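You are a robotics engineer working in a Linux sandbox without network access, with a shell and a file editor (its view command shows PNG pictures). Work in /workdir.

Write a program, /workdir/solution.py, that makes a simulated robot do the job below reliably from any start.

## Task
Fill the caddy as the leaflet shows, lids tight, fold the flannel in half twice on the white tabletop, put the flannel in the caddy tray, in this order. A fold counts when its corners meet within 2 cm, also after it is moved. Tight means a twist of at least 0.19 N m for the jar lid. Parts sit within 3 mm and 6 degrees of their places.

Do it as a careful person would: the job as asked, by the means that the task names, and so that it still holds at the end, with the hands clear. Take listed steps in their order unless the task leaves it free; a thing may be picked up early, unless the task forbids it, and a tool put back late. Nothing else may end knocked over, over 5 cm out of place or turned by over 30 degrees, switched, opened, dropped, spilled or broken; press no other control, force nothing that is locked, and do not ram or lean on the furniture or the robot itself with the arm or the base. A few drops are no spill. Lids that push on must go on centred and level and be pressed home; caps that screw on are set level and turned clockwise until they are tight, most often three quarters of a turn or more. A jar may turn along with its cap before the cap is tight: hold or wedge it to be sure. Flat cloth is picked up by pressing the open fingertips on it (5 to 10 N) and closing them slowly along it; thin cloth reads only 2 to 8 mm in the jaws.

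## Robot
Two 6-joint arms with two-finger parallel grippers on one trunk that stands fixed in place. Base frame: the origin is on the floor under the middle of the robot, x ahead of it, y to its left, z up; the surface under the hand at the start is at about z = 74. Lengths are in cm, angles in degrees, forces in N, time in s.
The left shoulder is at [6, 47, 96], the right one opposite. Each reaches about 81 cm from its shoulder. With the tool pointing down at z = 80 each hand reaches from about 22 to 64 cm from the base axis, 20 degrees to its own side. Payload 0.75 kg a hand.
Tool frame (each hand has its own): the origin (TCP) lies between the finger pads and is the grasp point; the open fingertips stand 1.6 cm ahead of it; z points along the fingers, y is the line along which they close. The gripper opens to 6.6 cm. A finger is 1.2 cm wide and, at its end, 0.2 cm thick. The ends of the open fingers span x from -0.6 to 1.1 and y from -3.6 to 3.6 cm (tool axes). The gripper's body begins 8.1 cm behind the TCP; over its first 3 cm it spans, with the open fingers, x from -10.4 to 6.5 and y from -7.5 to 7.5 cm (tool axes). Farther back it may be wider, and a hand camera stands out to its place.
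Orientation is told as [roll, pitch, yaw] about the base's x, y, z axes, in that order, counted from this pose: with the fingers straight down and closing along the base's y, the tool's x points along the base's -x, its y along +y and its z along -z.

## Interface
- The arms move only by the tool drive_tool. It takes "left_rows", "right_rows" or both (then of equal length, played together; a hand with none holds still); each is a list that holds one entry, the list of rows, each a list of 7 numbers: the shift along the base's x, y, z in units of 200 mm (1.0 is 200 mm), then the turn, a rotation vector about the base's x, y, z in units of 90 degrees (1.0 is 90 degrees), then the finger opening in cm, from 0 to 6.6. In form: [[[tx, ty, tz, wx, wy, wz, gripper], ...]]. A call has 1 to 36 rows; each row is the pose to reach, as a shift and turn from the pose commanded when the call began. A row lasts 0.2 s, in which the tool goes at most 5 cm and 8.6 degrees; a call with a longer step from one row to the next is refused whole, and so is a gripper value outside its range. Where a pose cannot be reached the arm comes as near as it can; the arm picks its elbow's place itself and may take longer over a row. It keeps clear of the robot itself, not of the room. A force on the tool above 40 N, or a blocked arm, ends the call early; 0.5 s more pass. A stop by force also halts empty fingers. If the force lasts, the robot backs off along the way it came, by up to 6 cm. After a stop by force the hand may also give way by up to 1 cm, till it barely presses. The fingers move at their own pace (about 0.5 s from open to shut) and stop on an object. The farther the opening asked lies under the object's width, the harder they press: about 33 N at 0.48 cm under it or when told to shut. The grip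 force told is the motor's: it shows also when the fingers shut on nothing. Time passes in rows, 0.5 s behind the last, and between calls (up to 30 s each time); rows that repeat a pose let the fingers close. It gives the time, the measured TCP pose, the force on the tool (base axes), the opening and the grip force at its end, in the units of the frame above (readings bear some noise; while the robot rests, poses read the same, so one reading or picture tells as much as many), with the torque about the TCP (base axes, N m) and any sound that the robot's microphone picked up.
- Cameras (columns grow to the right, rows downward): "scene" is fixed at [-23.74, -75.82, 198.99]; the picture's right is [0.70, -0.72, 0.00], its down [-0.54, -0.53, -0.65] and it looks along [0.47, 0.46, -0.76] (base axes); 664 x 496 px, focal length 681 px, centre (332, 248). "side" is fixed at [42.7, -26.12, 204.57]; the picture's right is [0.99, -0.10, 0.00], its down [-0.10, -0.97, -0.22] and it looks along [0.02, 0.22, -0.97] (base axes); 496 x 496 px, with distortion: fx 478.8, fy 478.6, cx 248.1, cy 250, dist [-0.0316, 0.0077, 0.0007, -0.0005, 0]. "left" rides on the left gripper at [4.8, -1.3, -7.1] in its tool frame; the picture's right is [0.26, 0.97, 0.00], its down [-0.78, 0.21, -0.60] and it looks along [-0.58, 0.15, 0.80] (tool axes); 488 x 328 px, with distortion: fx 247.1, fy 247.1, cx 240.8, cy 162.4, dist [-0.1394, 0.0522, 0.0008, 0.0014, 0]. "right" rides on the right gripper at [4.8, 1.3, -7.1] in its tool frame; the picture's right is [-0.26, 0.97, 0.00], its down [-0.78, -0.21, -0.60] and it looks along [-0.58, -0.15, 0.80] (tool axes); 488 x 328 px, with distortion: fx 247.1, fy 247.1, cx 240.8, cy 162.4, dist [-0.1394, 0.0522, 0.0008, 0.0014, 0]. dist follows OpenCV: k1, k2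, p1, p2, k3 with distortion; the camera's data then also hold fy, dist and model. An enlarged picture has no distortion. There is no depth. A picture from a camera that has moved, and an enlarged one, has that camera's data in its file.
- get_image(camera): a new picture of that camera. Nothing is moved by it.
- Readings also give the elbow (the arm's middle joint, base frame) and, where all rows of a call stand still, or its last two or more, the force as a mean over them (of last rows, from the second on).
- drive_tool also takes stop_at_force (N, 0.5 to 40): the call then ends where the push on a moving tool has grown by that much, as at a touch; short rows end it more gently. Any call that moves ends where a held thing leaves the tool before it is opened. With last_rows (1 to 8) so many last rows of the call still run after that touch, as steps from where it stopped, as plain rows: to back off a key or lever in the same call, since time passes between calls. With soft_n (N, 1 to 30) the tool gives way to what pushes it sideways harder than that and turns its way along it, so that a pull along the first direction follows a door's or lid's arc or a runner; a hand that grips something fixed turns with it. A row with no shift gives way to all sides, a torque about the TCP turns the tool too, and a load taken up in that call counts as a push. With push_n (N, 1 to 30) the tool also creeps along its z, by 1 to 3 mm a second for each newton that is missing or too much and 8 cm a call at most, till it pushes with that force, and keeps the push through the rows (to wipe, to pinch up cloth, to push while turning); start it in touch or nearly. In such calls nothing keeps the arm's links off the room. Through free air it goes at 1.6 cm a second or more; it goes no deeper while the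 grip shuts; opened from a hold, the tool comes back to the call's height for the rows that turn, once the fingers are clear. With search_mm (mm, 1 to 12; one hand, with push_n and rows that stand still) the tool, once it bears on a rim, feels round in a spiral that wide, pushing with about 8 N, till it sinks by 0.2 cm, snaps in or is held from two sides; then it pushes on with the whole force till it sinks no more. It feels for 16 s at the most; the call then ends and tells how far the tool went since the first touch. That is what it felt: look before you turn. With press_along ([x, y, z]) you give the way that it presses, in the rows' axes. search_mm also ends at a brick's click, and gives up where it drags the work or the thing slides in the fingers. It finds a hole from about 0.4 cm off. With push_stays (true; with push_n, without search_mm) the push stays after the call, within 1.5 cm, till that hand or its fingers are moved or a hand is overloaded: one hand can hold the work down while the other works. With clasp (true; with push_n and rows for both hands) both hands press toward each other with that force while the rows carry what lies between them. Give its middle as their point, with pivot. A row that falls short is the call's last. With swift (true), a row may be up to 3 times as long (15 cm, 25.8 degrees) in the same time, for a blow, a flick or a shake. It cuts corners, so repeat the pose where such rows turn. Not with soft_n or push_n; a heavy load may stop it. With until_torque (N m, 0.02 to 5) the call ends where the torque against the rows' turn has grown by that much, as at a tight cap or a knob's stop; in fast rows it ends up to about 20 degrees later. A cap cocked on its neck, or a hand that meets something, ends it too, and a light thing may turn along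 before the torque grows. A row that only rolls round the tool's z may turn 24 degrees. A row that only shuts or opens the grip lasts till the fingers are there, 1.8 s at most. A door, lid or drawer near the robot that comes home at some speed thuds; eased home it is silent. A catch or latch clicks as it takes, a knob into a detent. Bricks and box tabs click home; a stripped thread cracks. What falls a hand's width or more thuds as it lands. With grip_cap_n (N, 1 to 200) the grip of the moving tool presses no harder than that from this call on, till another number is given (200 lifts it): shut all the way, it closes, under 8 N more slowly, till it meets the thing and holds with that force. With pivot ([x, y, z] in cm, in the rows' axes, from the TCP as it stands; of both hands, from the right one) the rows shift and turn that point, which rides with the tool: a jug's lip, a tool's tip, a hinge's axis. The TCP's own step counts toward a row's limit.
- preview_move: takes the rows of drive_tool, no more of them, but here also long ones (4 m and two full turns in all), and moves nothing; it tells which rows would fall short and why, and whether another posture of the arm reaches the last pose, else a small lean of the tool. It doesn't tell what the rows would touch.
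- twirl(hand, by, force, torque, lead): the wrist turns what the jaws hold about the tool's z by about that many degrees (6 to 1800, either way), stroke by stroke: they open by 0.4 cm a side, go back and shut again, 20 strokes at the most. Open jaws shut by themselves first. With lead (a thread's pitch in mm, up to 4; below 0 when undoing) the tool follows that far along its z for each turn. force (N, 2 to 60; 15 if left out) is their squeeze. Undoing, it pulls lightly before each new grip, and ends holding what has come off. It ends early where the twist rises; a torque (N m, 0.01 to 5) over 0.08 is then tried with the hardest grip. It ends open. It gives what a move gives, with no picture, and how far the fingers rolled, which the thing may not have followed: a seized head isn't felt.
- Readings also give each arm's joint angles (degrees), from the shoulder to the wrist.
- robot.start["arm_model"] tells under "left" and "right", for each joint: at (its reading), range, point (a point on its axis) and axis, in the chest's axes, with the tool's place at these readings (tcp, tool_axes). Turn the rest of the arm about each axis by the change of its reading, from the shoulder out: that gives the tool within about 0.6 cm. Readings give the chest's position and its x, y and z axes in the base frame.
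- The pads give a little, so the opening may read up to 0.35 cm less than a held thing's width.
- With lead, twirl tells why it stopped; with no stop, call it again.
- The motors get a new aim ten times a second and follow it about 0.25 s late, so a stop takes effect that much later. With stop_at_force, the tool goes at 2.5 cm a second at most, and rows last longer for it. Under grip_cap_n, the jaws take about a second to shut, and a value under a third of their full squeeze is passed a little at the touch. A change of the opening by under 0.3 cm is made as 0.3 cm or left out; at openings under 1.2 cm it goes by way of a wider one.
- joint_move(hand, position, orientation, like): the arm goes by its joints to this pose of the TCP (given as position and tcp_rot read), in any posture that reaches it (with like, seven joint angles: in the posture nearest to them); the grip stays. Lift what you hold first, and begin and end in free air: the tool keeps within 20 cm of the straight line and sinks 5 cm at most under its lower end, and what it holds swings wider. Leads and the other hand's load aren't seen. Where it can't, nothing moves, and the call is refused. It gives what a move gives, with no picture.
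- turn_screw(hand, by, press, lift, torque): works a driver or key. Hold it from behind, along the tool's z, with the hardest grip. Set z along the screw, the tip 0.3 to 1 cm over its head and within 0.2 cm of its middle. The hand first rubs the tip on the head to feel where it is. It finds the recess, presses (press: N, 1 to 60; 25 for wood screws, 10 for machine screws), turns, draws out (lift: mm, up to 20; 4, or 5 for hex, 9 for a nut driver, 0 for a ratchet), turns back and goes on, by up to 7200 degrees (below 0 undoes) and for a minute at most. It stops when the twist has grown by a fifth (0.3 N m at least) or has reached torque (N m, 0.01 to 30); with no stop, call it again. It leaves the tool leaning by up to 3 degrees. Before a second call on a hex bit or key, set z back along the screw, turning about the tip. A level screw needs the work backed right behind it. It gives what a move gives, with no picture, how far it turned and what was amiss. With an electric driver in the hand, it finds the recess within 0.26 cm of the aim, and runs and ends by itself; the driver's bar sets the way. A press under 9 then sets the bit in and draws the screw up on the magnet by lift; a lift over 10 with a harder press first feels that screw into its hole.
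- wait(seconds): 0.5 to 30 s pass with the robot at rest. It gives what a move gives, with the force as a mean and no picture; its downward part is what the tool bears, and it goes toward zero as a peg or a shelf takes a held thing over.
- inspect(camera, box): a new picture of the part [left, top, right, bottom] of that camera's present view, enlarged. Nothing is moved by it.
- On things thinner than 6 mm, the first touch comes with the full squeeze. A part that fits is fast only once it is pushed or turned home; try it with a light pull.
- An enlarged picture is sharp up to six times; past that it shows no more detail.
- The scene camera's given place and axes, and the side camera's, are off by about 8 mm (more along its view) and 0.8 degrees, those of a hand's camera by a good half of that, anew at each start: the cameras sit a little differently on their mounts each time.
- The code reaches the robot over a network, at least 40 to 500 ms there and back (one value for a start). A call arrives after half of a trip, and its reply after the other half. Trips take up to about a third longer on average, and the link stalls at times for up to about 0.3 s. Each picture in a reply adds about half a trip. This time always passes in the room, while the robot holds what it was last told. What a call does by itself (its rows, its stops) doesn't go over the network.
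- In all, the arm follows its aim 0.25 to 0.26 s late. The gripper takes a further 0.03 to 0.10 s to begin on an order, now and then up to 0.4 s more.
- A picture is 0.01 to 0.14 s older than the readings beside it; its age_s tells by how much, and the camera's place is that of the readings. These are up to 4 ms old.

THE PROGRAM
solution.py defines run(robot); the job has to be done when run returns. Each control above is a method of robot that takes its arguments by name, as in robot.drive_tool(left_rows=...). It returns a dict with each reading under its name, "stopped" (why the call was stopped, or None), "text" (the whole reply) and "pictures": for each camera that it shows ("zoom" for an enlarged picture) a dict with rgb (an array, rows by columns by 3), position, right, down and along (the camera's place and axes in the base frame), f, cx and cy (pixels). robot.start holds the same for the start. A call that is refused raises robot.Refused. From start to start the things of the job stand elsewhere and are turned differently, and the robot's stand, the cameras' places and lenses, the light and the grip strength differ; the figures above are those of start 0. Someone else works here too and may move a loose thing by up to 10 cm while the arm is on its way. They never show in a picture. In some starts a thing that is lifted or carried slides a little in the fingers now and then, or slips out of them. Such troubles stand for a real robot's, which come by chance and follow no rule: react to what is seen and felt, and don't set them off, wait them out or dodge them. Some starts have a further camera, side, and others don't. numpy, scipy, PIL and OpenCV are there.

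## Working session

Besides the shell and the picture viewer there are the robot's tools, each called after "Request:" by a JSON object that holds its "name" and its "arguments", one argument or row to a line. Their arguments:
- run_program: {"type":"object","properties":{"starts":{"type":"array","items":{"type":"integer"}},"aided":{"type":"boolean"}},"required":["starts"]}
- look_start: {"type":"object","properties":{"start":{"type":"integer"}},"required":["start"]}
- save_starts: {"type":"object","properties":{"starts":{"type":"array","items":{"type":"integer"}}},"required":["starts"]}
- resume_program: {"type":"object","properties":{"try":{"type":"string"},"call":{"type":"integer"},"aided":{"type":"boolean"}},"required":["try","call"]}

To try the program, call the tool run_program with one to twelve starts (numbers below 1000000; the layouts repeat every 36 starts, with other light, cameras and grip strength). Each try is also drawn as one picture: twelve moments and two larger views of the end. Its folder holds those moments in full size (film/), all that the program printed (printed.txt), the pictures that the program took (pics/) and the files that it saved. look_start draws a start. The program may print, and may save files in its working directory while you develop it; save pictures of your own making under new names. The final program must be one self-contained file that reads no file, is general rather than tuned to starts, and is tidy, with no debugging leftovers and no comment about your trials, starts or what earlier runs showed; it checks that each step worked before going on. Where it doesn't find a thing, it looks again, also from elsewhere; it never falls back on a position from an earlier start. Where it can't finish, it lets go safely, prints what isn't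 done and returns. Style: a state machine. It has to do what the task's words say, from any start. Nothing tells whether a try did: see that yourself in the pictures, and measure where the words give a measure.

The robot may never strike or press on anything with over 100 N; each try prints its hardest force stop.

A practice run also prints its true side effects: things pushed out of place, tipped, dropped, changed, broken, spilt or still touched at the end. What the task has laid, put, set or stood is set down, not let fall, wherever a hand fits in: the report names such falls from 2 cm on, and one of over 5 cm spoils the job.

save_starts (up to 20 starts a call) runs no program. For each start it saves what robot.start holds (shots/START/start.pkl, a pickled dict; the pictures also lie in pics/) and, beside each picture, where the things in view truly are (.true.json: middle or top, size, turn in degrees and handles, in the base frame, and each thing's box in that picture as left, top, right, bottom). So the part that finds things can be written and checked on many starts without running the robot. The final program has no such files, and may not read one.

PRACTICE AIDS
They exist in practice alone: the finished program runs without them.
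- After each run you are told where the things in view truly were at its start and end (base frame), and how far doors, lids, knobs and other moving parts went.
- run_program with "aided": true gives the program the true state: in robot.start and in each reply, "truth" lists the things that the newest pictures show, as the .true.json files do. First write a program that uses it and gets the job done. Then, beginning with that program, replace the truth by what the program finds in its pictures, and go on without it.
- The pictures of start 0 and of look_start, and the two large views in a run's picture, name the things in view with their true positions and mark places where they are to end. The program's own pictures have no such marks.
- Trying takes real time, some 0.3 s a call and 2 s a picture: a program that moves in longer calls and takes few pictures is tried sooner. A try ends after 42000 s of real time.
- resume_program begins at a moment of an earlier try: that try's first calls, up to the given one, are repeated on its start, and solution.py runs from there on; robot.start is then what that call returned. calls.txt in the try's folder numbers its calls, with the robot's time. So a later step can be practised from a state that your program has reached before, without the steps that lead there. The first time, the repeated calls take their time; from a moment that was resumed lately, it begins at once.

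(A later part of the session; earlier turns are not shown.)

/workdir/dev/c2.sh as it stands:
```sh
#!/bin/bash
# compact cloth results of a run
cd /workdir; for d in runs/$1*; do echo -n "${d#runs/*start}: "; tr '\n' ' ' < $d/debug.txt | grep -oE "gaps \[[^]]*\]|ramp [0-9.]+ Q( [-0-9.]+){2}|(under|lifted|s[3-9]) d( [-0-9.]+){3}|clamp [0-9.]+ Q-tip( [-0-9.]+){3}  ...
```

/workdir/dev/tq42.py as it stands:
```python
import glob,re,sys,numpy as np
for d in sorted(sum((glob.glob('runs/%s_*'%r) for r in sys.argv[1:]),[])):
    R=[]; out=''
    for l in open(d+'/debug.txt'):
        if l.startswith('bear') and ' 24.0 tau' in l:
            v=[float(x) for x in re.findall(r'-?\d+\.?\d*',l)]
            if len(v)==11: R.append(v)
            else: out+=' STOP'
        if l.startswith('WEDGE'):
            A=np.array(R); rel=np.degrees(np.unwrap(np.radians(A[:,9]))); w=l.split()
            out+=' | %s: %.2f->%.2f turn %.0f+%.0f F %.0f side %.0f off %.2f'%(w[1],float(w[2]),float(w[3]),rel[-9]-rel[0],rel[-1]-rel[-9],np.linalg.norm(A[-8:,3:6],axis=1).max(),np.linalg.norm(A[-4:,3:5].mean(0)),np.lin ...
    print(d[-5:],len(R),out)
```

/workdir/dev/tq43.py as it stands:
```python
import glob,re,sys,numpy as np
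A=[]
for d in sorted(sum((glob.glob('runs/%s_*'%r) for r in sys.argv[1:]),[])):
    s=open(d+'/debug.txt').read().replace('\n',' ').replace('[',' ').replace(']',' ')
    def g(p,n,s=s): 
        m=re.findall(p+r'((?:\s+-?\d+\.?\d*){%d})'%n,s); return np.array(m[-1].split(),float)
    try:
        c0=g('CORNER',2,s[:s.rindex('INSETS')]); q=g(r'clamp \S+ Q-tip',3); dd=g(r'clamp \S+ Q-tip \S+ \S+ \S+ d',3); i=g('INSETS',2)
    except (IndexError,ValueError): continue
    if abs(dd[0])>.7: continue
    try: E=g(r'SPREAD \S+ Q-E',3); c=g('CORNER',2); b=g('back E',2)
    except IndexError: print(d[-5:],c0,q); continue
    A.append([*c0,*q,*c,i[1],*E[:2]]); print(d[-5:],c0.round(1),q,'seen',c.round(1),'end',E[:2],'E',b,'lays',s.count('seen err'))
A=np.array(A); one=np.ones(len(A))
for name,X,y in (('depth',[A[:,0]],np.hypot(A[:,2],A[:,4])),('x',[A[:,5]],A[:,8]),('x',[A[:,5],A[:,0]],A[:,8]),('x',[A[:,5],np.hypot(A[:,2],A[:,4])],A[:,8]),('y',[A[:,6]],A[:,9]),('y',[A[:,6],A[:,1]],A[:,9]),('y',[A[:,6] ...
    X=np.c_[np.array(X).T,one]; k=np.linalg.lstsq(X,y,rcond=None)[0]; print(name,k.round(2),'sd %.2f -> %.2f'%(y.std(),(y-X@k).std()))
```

```bash
cd /workdir; dev/c2.sh 188 | cut -c1-260; python3 dev/tq43.py 188; python3 dev/tq42.py 188 | cut -c1-200; for d in runs/188_*; do echo "$d: $(cut -c1-110 $d/printed.txt | tr '\n' ';' | cut -c1-400)"; done
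```

```text
10081: TROUBLE 283|gaps [0.2 0.6]|ramp 0.22 Q -1.2 2.5|under d 0.1 -0.2 0.1|clamp 0.26 Q-tip -2.2 -2.3 2.2 d 0.0 -0.3 0.2|seen err 0.0 -0.2|Q-tip 0.5 -1.8 2.5 Emoved 1.1 1.1|end 1.12 Q-E 0.4 0.1 0.6|scoop 0.35|true 8.8 9.8 9.9 10.1|TRAY [-1. -0.] (-1, 0, 0) UN
10082: TROUBLE 112|TROUBLE 526|gaps [4.3 9.3]|TROUBLE 573|gaps [4.3 9.3]|TROUBLE 578|gaps [4.3 9.3]|TROUBLE 583|gaps [4.3 9.3]|TROUBLE 588|gaps [4.3 9.3]|TROUBLE 593|
10083: gaps [0.2 0.4]|ramp 0.24 Q -1.0 2.3|under d 0.0 -0.1 0.2|clamp 0.22 Q-tip -2.1 -2.8 2.8 d 0.1 -0.3 0.1|seen err -0.7 0.5|Q-tip 1.0 -2.6 3.4 Emoved 0.1 0.3|seen err -1.8 0.5|Q-tip 0.9 -2.5 3.4 Emoved -0.1 0.1|end 0.70 Q-E 0.1 0.2 0.5|scoop 0.38|true 9.5 
10084: gaps [0.4 0.5]|ramp 0.26 Q -0.8 2.8|under d -0.1 0.1 0.3|clamp 0.26 Q-tip -2.0 -2.5 2.2 d -0.1 0.0 0.3|seen err -0.3 0.4|Q-tip 0.5 -2.2 2.5 Emoved 0.6 0.9|end 1.14 Q-E 0.4 0.4 0.5|scoop 0.36|true 8.5 9.7 9.8 9.9|TRAY [-1. -0.] (-1, 0, 0) UNCURL -30.0 |t
10085: TROUBLE 56|gaps [0.3 0.4]|ramp 0.25 Q -0.8 2.5|under d -0.3 0.2 0.3|clamp 0.23 Q-tip -2.4 -1.7 2.5 d -0.1 0.0 0.4|seen err 0.2 0.1|Q-tip 0.1 -1.9 2.5 Emoved 0.8 0.6|end 1.62 Q-E 0.6 0.9 0.4|scoop 0.40|true 9.1 9.8 9.8 10.0|TRAY [-1. 0.] (-1, 0, 0) UNCUR
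10086: gaps [0.2 0.5]|ramp 0.22 Q -0.6 2.2|under d 0.0 -0.2 0.2|clamp 0.25 Q-tip -2.1 -1.9 2.6 d 0.1 -0.3 0.2|seen err -0.4 -0.3|Q-tip 0.2 -1.6 2.6 Emoved 0.5 0.8|end 1.03 Q-E 0.6 0.1 0.5|scoop 0.31|true 8.6 9.5 9.1 9.6|TRAY [-1. -0.] (-1, 0, 0) UNCURL -14.0 |
10087: TROUBLE 240|gaps [0.2 0.5]|ramp 0.26 Q -0.8 2.4|under d -0.1 -0.1 0.2|clamp 0.26 Q-tip -2.8 -2.0 2.9 d 0.0 -0.3 0.3|seen err 0.2 0.2|Q-tip -0.4 -1.9 3.0 Emoved 0.5 0.9|end 0.95 Q-E 0.2 0.1 0.5|scoop 0.44|true 8.8 9.8 9.9 10.0|TRAY [ 1. -0.] (-1, 0, 0) U
10088: gaps [0.2 0.5]|ramp 0.25 Q -0.9 2.5|under d 0.0 -0.2 0.2|clamp 0.22 Q-tip -2.2 -2.4 2.4 d 0.1 -0.4 0.2|seen err -0.3 -0.2|Q-tip 0.6 -2.0 2.8 Emoved 0.7 0.7|end 0.95 Q-E 0.6 -0.1 0.4|scoop 0.34|true 9.2 10.3 9.9 10.0|TRAY [-1. 0.] (-1, 0, 0) UNCURL -30.0
10089: TROUBLE 97|TROUBLE 292|gaps [0.5 0.5]|ramp 0.24 Q -0.6 2.9|under d 0.0 -0.1 0.1|clamp 0.24 Q-tip -3.0 -2.2 2.7 d 0.1 -0.1 0.2|seen err 0.6 0.2|Q-tip -0.5 -2.1 2.9 Emoved 0.9 0.7|end 0.64 Q-E -0.1 0.2 0.4|scoop 0.30|true 8.7 9.6 10.1 10.1|TRAY [1. 0.] (-
10090: gaps [0.4 0.5]|ramp 0.26 Q -0.4 2.9|under d 0.1 -0.1 0.1|clamp 0.26 Q-tip -2.4 -1.9 2.6 d 0.4 -0.2 0.3|seen err 0.3 0.1|Q-tip -0.4 -1.9 2.6 Emoved 1.3 0.9|end 0.73 Q-E -0.4 0.2 0.4|scoop 0.33|true 9.1 9.8 10.5 10.5|TRAY [-1. 0.] (-1, 0, 0) UNCURL -14.0 
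10091: TROUBLE 265|gaps [0.3 0.5]|ramp 0.24 Q -0.7 2.1|under d 0.0 -0.2 0.2|clamp 0.20 Q-tip -2.6 -3.2 2.2 d 0.1 -0.3 0.2|seen err 0.2 0.8|Q-tip 0.2 -3.3 2.6 Emoved 0.7 1.0|end 1.18 Q-E 0.8 -0.2 0.4|scoop 0.31|true 9.3 10.5 9.8 10.1|TRAY [-1. -0.] (-1, 0, 0) U
10092: gaps [0.3 0.5]|ramp 0.25 Q -0.7 2.5|under d -0.2 0.2 0.2|clamp 0.25 Q-tip -2.5 -2.0 2.6 d 0.0 0.0 0.3|seen err -0.1 -0.0|Q-tip 0.1 -1.9 2.9 Emoved 0.6 0.6|end 1.57 Q-E 1.1 0.8 0.3|scoop 0.35|true 9.0 9.1 9.9 8.9|TRAY [-1. -0.] (-1, 0, 0) |tray 2.12|
10081 [2.9 2.1] [-2.2 -2.3  2.2] seen [3.7 1.6] end [0.4 0.1] E [51.3 -4.8] lays 1
10083 [3.3 2.4] [-2.1 -2.8  2.8] seen [4.2 2.2] end [0.1 0.2] E [49.3 -0.7] lays 2
10084 [2.6 2.1] [-2.  -2.5  2.2] seen [4.1 1.3] end [0.4 0.4] E [51.4 -4.2] lays 1
10085 [2.8 2.1] [-2.4 -1.7  2.5] seen [3.4 2.6] end [0.6 0.9] E [49.7 -0.1] lays 1
10086 [2.9 2.2] [-2.1 -1.9  2.6] seen [3.8 1.3] end [0.6 0.1] E [50.8 -0.7] lays 1
10087 [3.  2.3] [-2.8 -2.   2.9] seen [3.9 1.5] end [0.2 0.1] E [50.2 -2.5] lays 1
10088 [2.9 2.3] [-2.2 -2.4  2.4] seen [3.6 2.2] end [ 0.6 -0.1] E [51.4 -2.4] lays 1
10089 [3.  2.3] [-3.  -2.2  2.7] seen [3.9 2.3] end [-0.1  0.2] E [50.3 -5.5] lays 1
10090 [2.6 2.4] [-2.4 -1.9  2.6] seen [4.1 2.1] end [-0.4  0.2] E [50.7 -2.2] lays 1
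10091 [2.7 2.4] [-2.6 -3.2  2.2] seen [3.5 2.4] end [ 0.8 -0.2] E [51.3 -6.6] lays 1
10092 [3.  2.1] [-2.5 -2.   2.6] seen [3.2 2.3] end [1.1 0.8] E [49.7  0.2] lays 1
depth [0.8  1.17] sd 0.32 -> 0.28
x [-1.13  4.66] sd 0.40 -> 0.22
x [-1.13  0.09  4.41] sd 0.40 -> 0.22
x [-1.11 -0.37  5.86] sd 0.40 -> 0.19
y [ 0.2  -0.16] sd 0.32 -> 0.31
y [ 0.36 -1.79  3.52] sd 0.32 -> 0.20
y [ 0.35 -1.83  0.19  3.08] sd 0.32 -> 0.20
10081 40  | 9.0: 0.27->0.25 turn 510+1 F 28 side 7 off 0.36
10082 56  | 9.0: 0.14->0.24 turn 505+13 F 32 side 6 off 0.27 | 10.0: 0.14->0.24 turn 518+0 F 31 side 9 off 0.29 | 11.0: 0.14->0.36 turn 518+0 F 38 side 15 off 0.47
10083 48  | 9.0: 0.19->0.18 turn 505+5 F 28 side 7 off 0.33 | 10.0: 0.19->0.31 turn 510+0 F 30 side 6 off 0.39
10084 56  | 9.0: 0.10->0.14 turn 509+-1 F 29 side 6 off 0.25 | 10.0: 0.10->0.17 turn 508+1 F 31 side 7 off 0.25 | 11.0: 0.10->0.17 turn 509+0 F 31 side 9 off 0.31
10085 56  | 9.0: 0.16->0.15 turn 508+3 F 29 side 6 off 0.38 | 10.0: 0.16->0.15 turn 511+0 F 28 side 8 off 0.45 | 11.0: 0.16->0.26 turn 511+9 F 33 side 13 off 0.28
10086 56  | 9.0: 0.22->0.17 turn 508+0 F 29 side 6 off 0.27 | 10.0: 0.22->0.19 turn 508+0 F 29 side 6 off 0.42 | 11.0: 0.22->0.21 turn 508+0 F 29 side 9 off 0.30
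10087 73  STOP | 9.0: 0.14->0.29 turn 529+1 F 35 side 10 off 0.04
10088 40  | 9.0: 0.17->0.35 turn 507+10 F 35 side 8 off 0.11
10089 71  STOP | 9.0: 0.13->0.29 turn 511+3 F 33 side 12 off 0.34
10090 56  | 9.0: 0.20->0.21 turn 507+0 F 29 side 6 off 0.42 | 10.0: 0.20->0.21 turn 507+0 F 28 side 8 off 0.39 | 11.0: 0.20->0.33 turn 507+10 F 36 side 10 off 0.14
10091 95  | 9.0: 0.16->0.21 turn 511+0 F 29 side 6 off 0.27 STOP | 9.0: 0.21->0.23 turn 522+0 F 29 side 7 off 0.34 | 10.0: 0.21->0.23 turn 522+1 F 31 side 7 off 0.29 | 11.0: 0.21->0.26 turn 523+-1 F 3
10092 56  | 9.0: 0.18->0.16 turn 505+3 F 30 side 6 off 0.38 | 10.0: 0.18->0.16 turn 508+1 F 26 side 6 off 0.46 | 11.0: 0.18->0.26 turn 509+8 F 35 side 11 off 0.17
runs/188_start10081: hand_over: no way to hand the cap over;done;
runs/188_start10082: hand_over: the sieve is not where it was;fold_once: there is no room to drag the flannel;view_flannel: the flannel's corners do not meet;view_flannel: the flannel's corners do not meet;view_flannel: the flannel's corners do not meet;view_flannel: the flannel's corners do not meet;view_flannel: the flannel's corners do not meet;not done: fold the flannel once, fold it again, put it in the tray;
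runs/188_start10083: done;
runs/188_start10084: the lid is as tight as the fingers get it, yet its twist reads only 0.17 N m;done;
runs/188_start10085: hand_over: the jar is not where it was;done;
runs/188_start10086: done;
runs/188_start10087: secure: stopped in row 3 (right hand): the force on the tool passed its limit at 45 N (the readings are from a;done;
runs/188_start10088: done;
runs/188_start10089: seat: the jar has swung in the fingers;secure: stopped in row 3 (right hand): the force on the tool passed its limit at 47 N (the readings are from a;done;
runs/188_start10090: done;
runs/188_start10091: secure: stopped in row 4 (right hand): the force on the tool passed its limit at 46 N (the readings are from a;done;
runs/188_start10092: done;
```

```bash
cd /workdir; dev/c2.sh 188 | sed 's/:.*|end/: end/' | cut -c1-200; cat src/77_stowing.py; grep -E "^SEEN|DRAG|PINCH|DOWN|TROUBLE" runs/188_start10082/debug.txt | cut -c1-220 | head -20
```

```text
10081: end 1.12 Q-E 0.4 0.1 0.6|scoop 0.35|true 8.8 9.8 9.9 10.1|TRAY [-1. -0.] (-1, 0, 0) UNCURL -30.0 |tray 1.34|
10082: TROUBLE 112|TROUBLE 526|gaps [4.3 9.3]|TROUBLE 573|gaps [4.3 9.3]|TROUBLE 578|gaps [4.3 9.3]|TROUBLE 583|gaps [4.3 9.3]|TROUBLE 588|gaps [4.3 9.3]|TROUBLE 593|
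10083: end 0.70 Q-E 0.1 0.2 0.5|scoop 0.38|true 9.5 9.8 10.3 10.3|TRAY [-1. -0.] (-1, 0, 0) |tray 1.70|
10084: end 1.14 Q-E 0.4 0.4 0.5|scoop 0.36|true 8.5 9.7 9.8 9.9|TRAY [-1. -0.] (-1, 0, 0) UNCURL -30.0 |tray 1.07|
10085: end 1.62 Q-E 0.6 0.9 0.4|scoop 0.40|true 9.1 9.8 9.8 10.0|TRAY [-1. 0.] (-1, 0, 0) UNCURL -30.0 |tray 1.00|
10086: end 1.03 Q-E 0.6 0.1 0.5|scoop 0.31|true 8.6 9.5 9.1 9.6|TRAY [-1. -0.] (-1, 0, 0) UNCURL -14.0 |tray 0.94|
10087: end 0.95 Q-E 0.2 0.1 0.5|scoop 0.44|true 8.8 9.8 9.9 10.0|TRAY [ 1. -0.] (-1, 0, 0) UNCURL -14.0 |tray 0.99|
10088: end 0.95 Q-E 0.6 -0.1 0.4|scoop 0.34|true 9.2 10.3 9.9 10.0|TRAY [-1. 0.] (-1, 0, 0) UNCURL -30.0 |tray 1.00|
10089: end 0.64 Q-E -0.1 0.2 0.4|scoop 0.30|true 8.7 9.6 10.1 10.1|TRAY [1. 0.] (-1, 0, 0) UNCURL -30.0 |tray 0.75|
10090: end 0.73 Q-E -0.4 0.2 0.4|scoop 0.33|true 9.1 9.8 10.5 10.5|TRAY [-1. 0.] (-1, 0, 0) UNCURL -14.0 |tray 0.71|
10091: end 1.18 Q-E 0.8 -0.2 0.4|scoop 0.31|true 9.3 10.5 9.8 10.1|TRAY [-1. -0.] (-1, 0, 0) UNCURL -30.0 |tray 1.33|
10092: end 1.57 Q-E 1.1 0.8 0.3|scoop 0.35|true 9.0 9.1 9.9 8.9|TRAY [-1. -0.] (-1, 0, 0) |tray 2.12|
# ---------------------------------------------------------------- putting the flannel into the tray

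class Stower(Folder):
    """Takes the packet by its second fold, and carries it hanging into the tray."""

    DEPTH = 5.2
    SAWING = ((-1.0, -4.0), (0.4, -3.5), (3.2, 3.5), (DEPTH, 0.0))

    def scoop_way(self, packet):
        """The hand's heading and its fingertip's way; that runs to and fro, or the fold would cling and roll up."""
        return packet.inward(NEAR), np.array([packet.spot(NEAR, depth) + aside * packet.inward(LEFT)
                                              for depth, aside in self.SAWING])

    @staticmethod
    def holding_place(packet):
        """How and where the left hand holds the packet down while the right one gets under it."""
        way, across = packet.inward(NEAR), packet.inward(LEFT)
        return (hand_rotation(heading(across), math.radians(30), heading(across - 0.6 * way)),
                packet.spot(LEFT, 2.4) + 3.0 * way + 0.4 * UP)

    def packet_place(self, packet):
        """Where the packet is to lie for the right hand to get under it; it is left where it is if that will do."""
        def demands(option):
            way, points = self.scoop_way(option)
            return ({self.rig.left: [resting_at(*self.holding_place(option))],
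                     self.rig.right: [spatula_at(way, point, Arm.OPEN, 54) for point in points]}, option.border)

        options = [Outline.placed(x, y, yaw, HALF_SHEET, HALF_SHEET)
                   for y in self.LINES + 2 for x, yaw in ((47, 5), (49, 15), (48, 25))]
        return self.first_fit([packet] + options, demands, "take up the flannel")

    def slide_packet(self, packet, goal):
        self.drag(packet, goal, {self.rig.left: (-1, 0, -45, 12)}, Arm.OPEN)

    def clamp_fold(self, packet):
        """Get the right hand's finger under the fold, and close until all four layers are held."""
        rig, (left, right) = self.rig, self.rig.arms
        way, across = packet.inward(NEAR), packet.inward(LEFT)
        self.come_over({left: shifted(resting_at(*self.holding_place(packet)), 14 * UP + way - 4 * across),
                        right: spatula_at(way, packet.spot(NEAR, 1.0) + 14 * UP, 5.0, 24)}, 5.0)
        packet = self.look_down(right, packet, (NEAR, LEFT))
        way, points = self.scoop_way(packet)
        rig.move(right, spatula_at(way, points[0] + 8 * UP, Arm.OPEN, 48), grip=Arm.OPEN)
        hold, _ = self.land({left: self.holding_place(packet)}, 4.0, 3.0)
        self.slip_under(right, way, points, Arm.OPEN, 54, 1.5)
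        self.rise(hold, 5.0)
        self.scout.park(left)
        spy_stow(self, 'scoop', packet)  #dbg
        self.flatten_grip(right, way, 4)
        self.check_layers(4, right)
        return packet

    def take_up(self, packet):
        """Take the packet by its fold and lift it till it hangs; returns how far it hangs below the fingertips."""
        arm, packet = self.rig.right, self.clamp_fold(packet)
        way, hang = packet.inward(NEAR), packet.depth - self.DEPTH + 0.6
        tip, rotation = arm.tip, hand_rotation(heading(way) + math.pi / 2, math.radians(10), heading(way))
        options = [fingertips_at(rotation, at_height(tip, TABLE_Z + hang + 7) - 7 * way - aside * ASIDE)
                   for aside in range(3, 24, 3)]
        high = self.first_fit(options, lambda pose: ({arm: [pose]}, []), "lift the flannel")
        self.rig.move(arm, shifted(arm.pose, 3 * UP - 1.5 * way), high, pace=1.5)
        spy_stow(self, 'hang', hang)  #dbg
        self.check_layers(4, arm)
        return hang

    def tray_track(self, hang):
        """The way along which the packet is drawn into the tray, and the hand's poses.

        They begin off to the packet's open side, so that its loose edges trail and do not fold under.
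        """
        arm, caddy = self.rig.right, self.eyes.caddy
        tray = carry(caddy, [*TRAY_MIDDLE, CADDY_FLOOR + 0.2])

        def track(option):
            way, quarter, lean, outward = option
            rotation = (turn(np.cross(toward(arm.bearing(tray)), UP) * math.radians(outward))
                        @ hand_rotation(heading(way) + quarter * math.pi / 2))
            knots = [(hang + 8, hang + 2.5, lean or 5 * quarter), (hang + 6.5, hang - 1, lean or 5 * quarter),
                     (hang, hang - 4.5, lean or 10), (3, 3.5, 10), (1, 0.8, 10), (0, 0.8, 10)]
            poses = lay_track(rotation, tray + (hang - 8.5) * way - 0.4 * rotation[:, 0], way, knots, (4, 7, 7, 4, 1))
            return [shifted(pose, 0.5 * max(9 - k, 0) * at_height(rotation[:, 0], 0)) for k, pose in enumerate(poses)]

        def effort(option):
            roll = abs(arm.joints_for(track(option)[-1])[5] - arm.q[5])
            return option[2] / 10 + option[3] / 6 + roll / 3 + 2 * abs(option[0] @ caddy[:3, 1]) + 2.5 * option[1]

        def demands(option):
            poses = track(option)
            return {arm: poses[::-3] + [poses[0], shifted(poses[-1], 2.1 * option[0] + 0.6 * UP)]}, []

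        options = itertools.product((caddy[:3, 0], -caddy[:3, 0], -caddy[:3, 1]), (1, -1), (0, 10, 22), (0, 8, 16, 24))
        option = self.first_fit(sorted(options, key=effort), demands, "lay the flannel into the tray", self.MARGINS[1:])
        dbg('TRAY', option[0] @ caddy[:3, :2], option[1:])  #dbg
        return option[0], track(option)

    def uncurl(self, arm, pose):
        """Tip the hand and back; the hanging packet, which curls toward its underside, springs flat."""
        for angle in np.radians([-30, -22, -14]):
            tipped = fingertips_at(pose[:3, :3] @ rot_x(angle), carry(pose, TIP))
            if self.fits({arm: [tipped]}, [], *self.MARGINS[1]):
                self.rig.move(arm, tipped, pose, pace=1.5)
                dbg('UNCURL', math.degrees(angle))  #dbg
                return

    def look_past_cloth(self):
        view = self.eyes.look("right")
        view.clear[cv2.dilate((view.material("purple") > 0.5).astype(np.uint8), np.ones((9, 9), np.uint8)) > 0] = 0
        return view

    def stow(self, packet):
        """Carry the packet into the tray, wherever the caddy now stands. Returns where it should lie."""
        arm = self.rig.right
        self.scout.find_caddy(self.look_past_cloth, 60)
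        hang = self.take_up(packet)
        lifted = arm.pose
        try:
            self.scout.hover(arm, *(self.eyes.caddy[:2, 3] - (0, 7)), 32.0)
            if not self.scout.caddy_unmoved(self.look_past_cloth()):
                self.scout.find_caddy(self.look_past_cloth, 35, 7.0)
            way, track = self.tray_track(hang)
        except Trouble:
            self.scout.travel(arm, lifted, Scout.TRAVEL_Z + hang, pace=2.5)
            raise
        self.scout.travel(arm, shifted(track[0], 3 * UP), Scout.TRAVEL_Z + hang, pace=2.5)
        self.uncurl(arm, shifted(track[0], 3 * UP))
        self.check_layers(4, arm)
        self.lay({arm: track}, way)
        spy_stow(self, 'tray', way)  #dbg
        x, y, _ = carry(self.eyes.caddy, [*TRAY_MIDDLE, 0.0])
        return Outline.placed(x, y, math.degrees(heading(-way)), HALF_SHEET, HALF_SHEET)

    def tuck_in(self, packet):
        """Slide a packet that lies partly on the tray's rim to the tray's middle. Returns where it should lie."""
        caddy = self.eyes.caddy
        yaw = heading(packet.forward)
        yaw -= wrap(4 * (yaw - heading(caddy[:3, 0]))) / 4
        goal = Outline.placed(*carry(caddy, [*TRAY_MIDDLE, 0.0])[:2], math.degrees(yaw), HALF_SHEET, HALF_SHEET)
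        lead = 3.0 * unit(carry(inverse(packet.pose), goal.middle))
        self.drag(packet, goal, {self.rig.right: (*lead[:2], math.degrees(heading(lead)) % 180 - 90, 0)}, Arm.OPEN)
        return goal
TROUBLE 112 hand_over the sieve is not where it was [(array([51.64, 45.63, 82.47]), 6.6), (array([ 42.18, -36.02,  84.77]), 6.37)]
SEEN 526 0 [43.3  8.8  5.9] [25.5 30.5 30.3 25. ] [0.8 0.9 0.9 0.9] true 
TROUBLE 526 fold_once there is no room to drag the flannel [(array([ 44.62,  10.24, 102.1 ]), 3.14), (array([ 52.85, -34.16,  88.41]), 6.6)]
SEEN 535 0 [43.3  8.8  5.2] [25.7 30.6 30.5 24.9] [0.8 0.8 0.9 0.8] true 
DRAG [43.31  8.78  5.21] [42.  6. -0.] [(0, 0, 1.0), (0, 0, 1.0)]
SEEN 550 0 [42.6  7.   2.8] [29.3 29.8 30.1 22.9] [0.8 0.9 0.7 0.9] true 
DOWN left [0.5  0.25 0.75 0.25] [0.18 0.96 0.05 0.12]
DOWN right [0.44 0.38 0.56 0.31] [0.42 0.19 0.35 0.37]
PINCH1 0.23 0.2
SEEN 569 1 [37.5  7.4  0.6] [30.3 14.4 34.4 16.9] [1.  0.5 0.8 0.4] true gaps [4.3 9.3]
SEEN 573 1 [37.5  7.5  1.7] [30.3 14.3 34.6 17. ] [1.  1.  0.9 0.4] true gaps [4.3 9.3]
TROUBLE 573 view_flannel the flannel's corners do not meet [(array([ 35.63,   7.52, 103.31]), 6.01), (array([ 28.05, -49.95, 102.2 ]), 5.97)]
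SEEN 578 1 [37.4  7.4  1. ] [30.3 14.4 34.5 17. ] [1.  0.6 0.8 0.4] true gaps [4.3 9.3]
TROUBLE 578 view_flannel the flannel's corners do not meet [(array([ 29.59,   7.43, 103.49]), 6.01), (array([ 28.06, -49.96, 102.22]), 5.97)]
SEEN 583 1 [37.4  7.4  0.8] [30.3 14.5 34.5 16.9] [1.  0.6 0.8 0.4] true gaps [4.3 9.3]
TROUBLE 583 view_flannel the flannel's corners do not meet [(array([ 29.75,   7.53, 103.44]), 6.01), (array([ 28.08, -49.99, 102.26]), 5.97)]
SEEN 588 1 [37.5  7.4  1. ] [30.3 14.5 34.5 16.9] [1.  0.6 0.8 0.4] true gaps [4.3 9.3]
TROUBLE 588 view_flannel the flannel's corners do not meet [(array([ 29.82,   7.48, 103.46]), 6.01), (array([ 28.09, -49.99, 102.27]), 5.97)]
SEEN 593 1 [37.4  7.4  0.8] [30.3 14.4 34.5 17. ] [1.  0.6 0.8 0.4] true gaps [4.3 9.3]
TROUBLE 593 view_flannel the flannel's corners do not meet [(array([ 29.77,   7.35, 103.46]), 6.01), (array([ 28.1 , -50.  , 102.28]), 5.97)]
```

```bash
cd /workdir && for s in 10087 10089 10091; do echo $s; grep "^bear" runs/188_start$s/debug.txt | grep -B3 "stopped" | cut -c1-150; done; echo 10084; grep "^bear" runs/188_start10084/debug.txt | awk '$3==24.0' | sed -n '7,56p' | cut -c1-110; cat dev/tq42.py | cut -c1-250
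```

```text
10087
bear 51.05 24.0 tau 0.35 [-10.2  -6.9  30.3] [ 0.06 -0.59  0.02]  (44.0, -23.0)
bear 50.4 24.0 tau 0.51 [-10.5  -6.9  32.7] [-0.13 -0.42  0.01]  (54.0, -44.0)
bear 48.55 24.0 tau 0.58 [-11.9  -5.5  36.4] [-0.26 -0.24 -0.  ]  (53.0, -64.0)
bear 44.85 24.0 tau 0.01 [0.8 1.1 4.3] [-0.26 -0.18  0.04] stopped in row 3 (right hand): the force (54.0, -71.0)
10089
bear 45.1 24.0 tau 0.26 [-5.6 -1.9 26.4] [ 0.25 -0.31 -0.04]  (300.0, 102.0)
bear 46.4 24.0 tau 0.32 [-6.6 -5.  30.7] [ 0.28 -0.95 -0.03]  (302.0, 98.0)
bear 45.55 24.0 tau 0.49 [-11.6  -7.6  32.1] [-0.01 -1.43 -0.05]  (305.0, 94.0)
bear 44.0 24.0 tau -0.01 [-1.   0.5  2.5] [-0.2  -1.59 -0.04] stopped in row 3 (right hand): the force (305.0, 93.0)
10091
bear 43.35 24.0 tau 0.25 [-2.7 -4.2 24.7] [0.21 0.01 0.12]  (243.0, -105.0)
bear 45.5 24.0 tau 0.37 [-4.  -7.  29.8] [ 0.56 -0.47  0.11]  (246.0, -111.0)
bear 45.1 24.0 tau 0.6 [ -5.  -11.5  33.2] [ 0.57 -0.92  0.11]  (251.0, -118.0)
bear 43.0 24.0 tau 0.01 [0.1 1.  3.1] [ 0.37 -1.15  0.11] stopped in row 4 (right hand): the force (254.0, -127.0)
10084
bear 38.0 24.0 tau 0.09 [ 3.   2.1 21.6] [0.17 0.06 0.42]  (57.0, -67.0)
bear 41.7 24.0 tau 0.07 [-1.8 -2.  24.5] [ 0.17 -0.01  0.38]  (80.0, -91.0)
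bear 43.95 24.0 tau -0.01 [ 0.4  0.  26. ] [ 0.14 -0.07  0.36]  (103.0, -114.0)
bear 45.45 24.0 tau 0.09 [-3.  -2.2 28. ] [ 0.09 -0.11  0.34]  (126.0, -137.0)
bear 45.95 24.0 tau 0.1 [-0.9 -0.7 27. ] [ 0.03 -0.14  0.31]  (149.0, -161.0)
bear 46.95 24.0 tau 0.0 [-4.4 -3.3 27.2] [-0.05 -0.11  0.3 ]  (172.0, 176.0)
bear 47.85 24.0 tau 0.02 [-0.8 -0.7 30.1] [-0.1  -0.07  0.25]  (195.0, 152.0)
bear 47.3 24.0 tau 0.05 [-7.2 -5.8 29.3] [-0.16  0.02  0.25]  (218.0, 129.0)
bear 47.15 24.0 tau 0.03 [-3.5 -2.4 28.9] [-0.18  0.06  0.23]  (241.0, 106.0)
bear 47.2 24.0 tau 0.0 [-5.2 -3.4 28.7] [-0.14  0.16  0.2 ]  (264.0, 82.0)
bear 47.35 24.0 tau -0.08 [-1.1 -1.1 28.1] [-0.1   0.21  0.18]  (287.0, 59.0)
bear 47.8 24.0 tau -0.05 [-1.7 -1.1 28.3] [-0.05  0.2   0.16]  (311.0, 35.0)
bear 48.15 24.0 tau -0.04 [ 2.1  2.6 28. ] [-0.01  0.2   0.14]  (333.0, 12.0)
bear 38.0 24.0 tau -0.07 [-1.1 -2.  20.6] [ 0.12 -0.02  0.14]  (356.0, -11.0)
bear 42.2 24.0 tau -0.0 [ 0.2 -1.1 23.4] [ 0.12 -0.07  0.11]  (19.0, -35.0)
bear 45.0 24.0 tau -0.06 [ 3.9  1.9 27.4] [ 0.1  -0.12  0.09]  (43.0, -59.0)
bear 45.8 24.0 tau 0.25 [-0.1 -0.9 25.9] [ 0.03 -0.11  0.08]  (61.0, -80.0)
bear 47.35 24.0 tau 0.35 [-2.6 -4.5 29.4] [-0.   -0.11  0.07]  (64.0, -102.0)
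bear 47.15 24.0 tau 0.29 [ 3.5  3.  31.9] [-0.02 -0.09  0.06]  (66.0, -124.0)
bear 45.7 24.0 tau 0.14 [-1.4 -2.2 26.4] [-0.12 -0.13  0.06]  (67.0, -146.0)
bear 47.0 24.0 tau 0.27 [-5.6 -5.9 30. ] [-0.2   0.02  0.06]  (67.0, -168.0)
bear 46.5 24.0 tau 0.22 [-3.  -1.8 29.4] [-0.25  0.05  0.06]  (67.0, 170.0)
bear 46.3 24.0 tau 0.3 [-0.2 -0.7 30. ] [-0.24  0.12  0.06]  (67.0, 148.0)
bear 45.8 24.0 tau 0.14 [ 0.4  1.5 29.2] [-0.21  0.16  0.06]  (67.0, 126.0)
bear 45.7 24.0 tau 0.14 [-2.9 -2.3 27.8] [-0.15  0.2   0.09]  (67.0, 104.0)
bear 46.3 24.0 tau 0.2 [-0.7 -0.9 30.2] [-0.1   0.22  0.09]  (67.0, 82.0)
bear 38.0 24.0 tau 0.24 [ 0.2 -0.7 19.9] [-0.03 -0.02  0.07]  (66.0, 59.0)
bear 42.55 24.0 tau 0.19 [-5.  -4.7 21.3] [-0.    0.09  0.09]  (67.0, 36.0)
bear 46.4 24.0 tau 0.2 [-6.3 -5.9 25.6] [0.04 0.11 0.07]  (67.0, 14.0)
bear 48.1 24.0 tau 0.17 [-1.7 -1.3 24. ] [0.04 0.12 0.08]  (67.0, -9.0)
bear 50.6 24.0 tau 0.17 [-4.  -3.8 27.7] [0.07 0.17 0.08]  (67.0, -32.0)
bear 51.25 24.0 tau 0.25 [-8.  -6.9 26.9] [0.06 0.21 0.08]  (67.0, -54.0)
bear 52.3 24.0 tau 0.2 [-2.8 -3.8 26.1] [0.08 0.21 0.08]  (67.0, -76.0)
bear 53.3 24.0 tau 0.18 [-3.5 -3.2 26.3] [0.11 0.23 0.05]  (66.0, -98.0)
bear 38.0 24.0 tau 0.23 [-1.5 -2.1 20. ] [-0.04 -0.01  0.09]  (66.0, -121.0)
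bear 42.5 24.0 tau 0.08 [-3.6 -2.7 23.4] [0.05 0.1  0.11]  (67.0, -144.0)
bear 45.3 24.0 tau 0.18 [-3.7 -4.5 23. ] [0.09 0.09 0.1 ]  (67.0, -166.0)
bear 48.3 24.0 tau 0.15 [-6.2 -5.8 24.6] [0.09 0.11 0.11]  (67.0, 172.0)
bear 50.5 24.0 tau 0.14 [-2.7 -2.3 26.7] [0.08 0.15 0.1 ]  (67.0, 149.0)
bear 51.65 24.0 tau 0.21 [-6.5 -5.4 29.3] [0.05 0.21 0.1 ]  (67.0, 127.0)
bear 51.5 24.0 tau 0.3 [-6.6 -5.  26.8] [0.09 0.22 0.1 ]  (67.0, 105.0)
bear 52.6 24.0 tau 0.28 [-4.8 -5.7 30. ] [0.13 0.21 0.09]  (67.0, 83.0)
bear 38.0 24.0 tau 0.2 [ 2.6  1.7 22.1] [-0.12  0.14  0.1 ]  (67.0, 60.0)
bear 41.45 24.0 tau 0.03 [-2.3 -1.8 19.9] [-0.03  0.15  0.06]  (67.0, 36.0)
bear 46.0 24.0 tau 0.12 [-5.4 -3.9 25.3] [0.02 0.22 0.09]  (67.0, 13.0)
bear 47.85 24.0 tau 0.1 [-3.5 -4.8 26.4] [0.12 0.17 0.08]  (67.0, -8.0)
bear 49.15 24.0 tau 0.22 [-5.  -6.4 26.6] [0.16 0.21 0.08]  (67.0, -30.0)
bear 50.35 24.0 tau 0.2 [-9.3 -8.1 26.8] [0.15 0.26 0.1 ]  (67.0, -53.0)
bear 51.45 24.0 tau 0.3 [-6.5 -6.2 28. ] [0.2  0.24 0.09]  (67.0, -76.0)
bear 51.95 24.0 tau 0.22 [-3.1 -4.2 30.5] [0.25 0.18 0.07]  (67.0, -98.0)
import glob,re,sys,numpy as np
for d in sorted(sum((glob.glob('runs/%s_*'%r) for r in sys.argv[1:]),[])):
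    R=[]; out=''
    for l in open(d+'/debug.txt'):
        if l.startswith('bear') and ' 24.0 tau' in l:
            v=[float(x) for x in re.findall(r'-?\d+\.?\d*',l)]
            if len(v)==11: R.append(v)
            else: out+=' STOP'
        if l.startswith('WEDGE'):
            A=np.array(R); rel=np.degrees(np.unwrap(np.radians(A[:,9]))); w=l.split()
            out+=' | %s: %.2f->%.2f turn %.0f+%.0f F %.0f side %.0f off %.2f'%(w[1],float(w[2]),float(w[3]),rel[-9]-rel[0],rel[-1]-rel[-9],np.linalg.norm(A[-8:,3:6],axis=1).max(),np.linalg.norm(A[-4:,3:5].mean(0)),np.linalg.norm(A[-1,6:8]))
    print(d[-5:],len(R),out)
```

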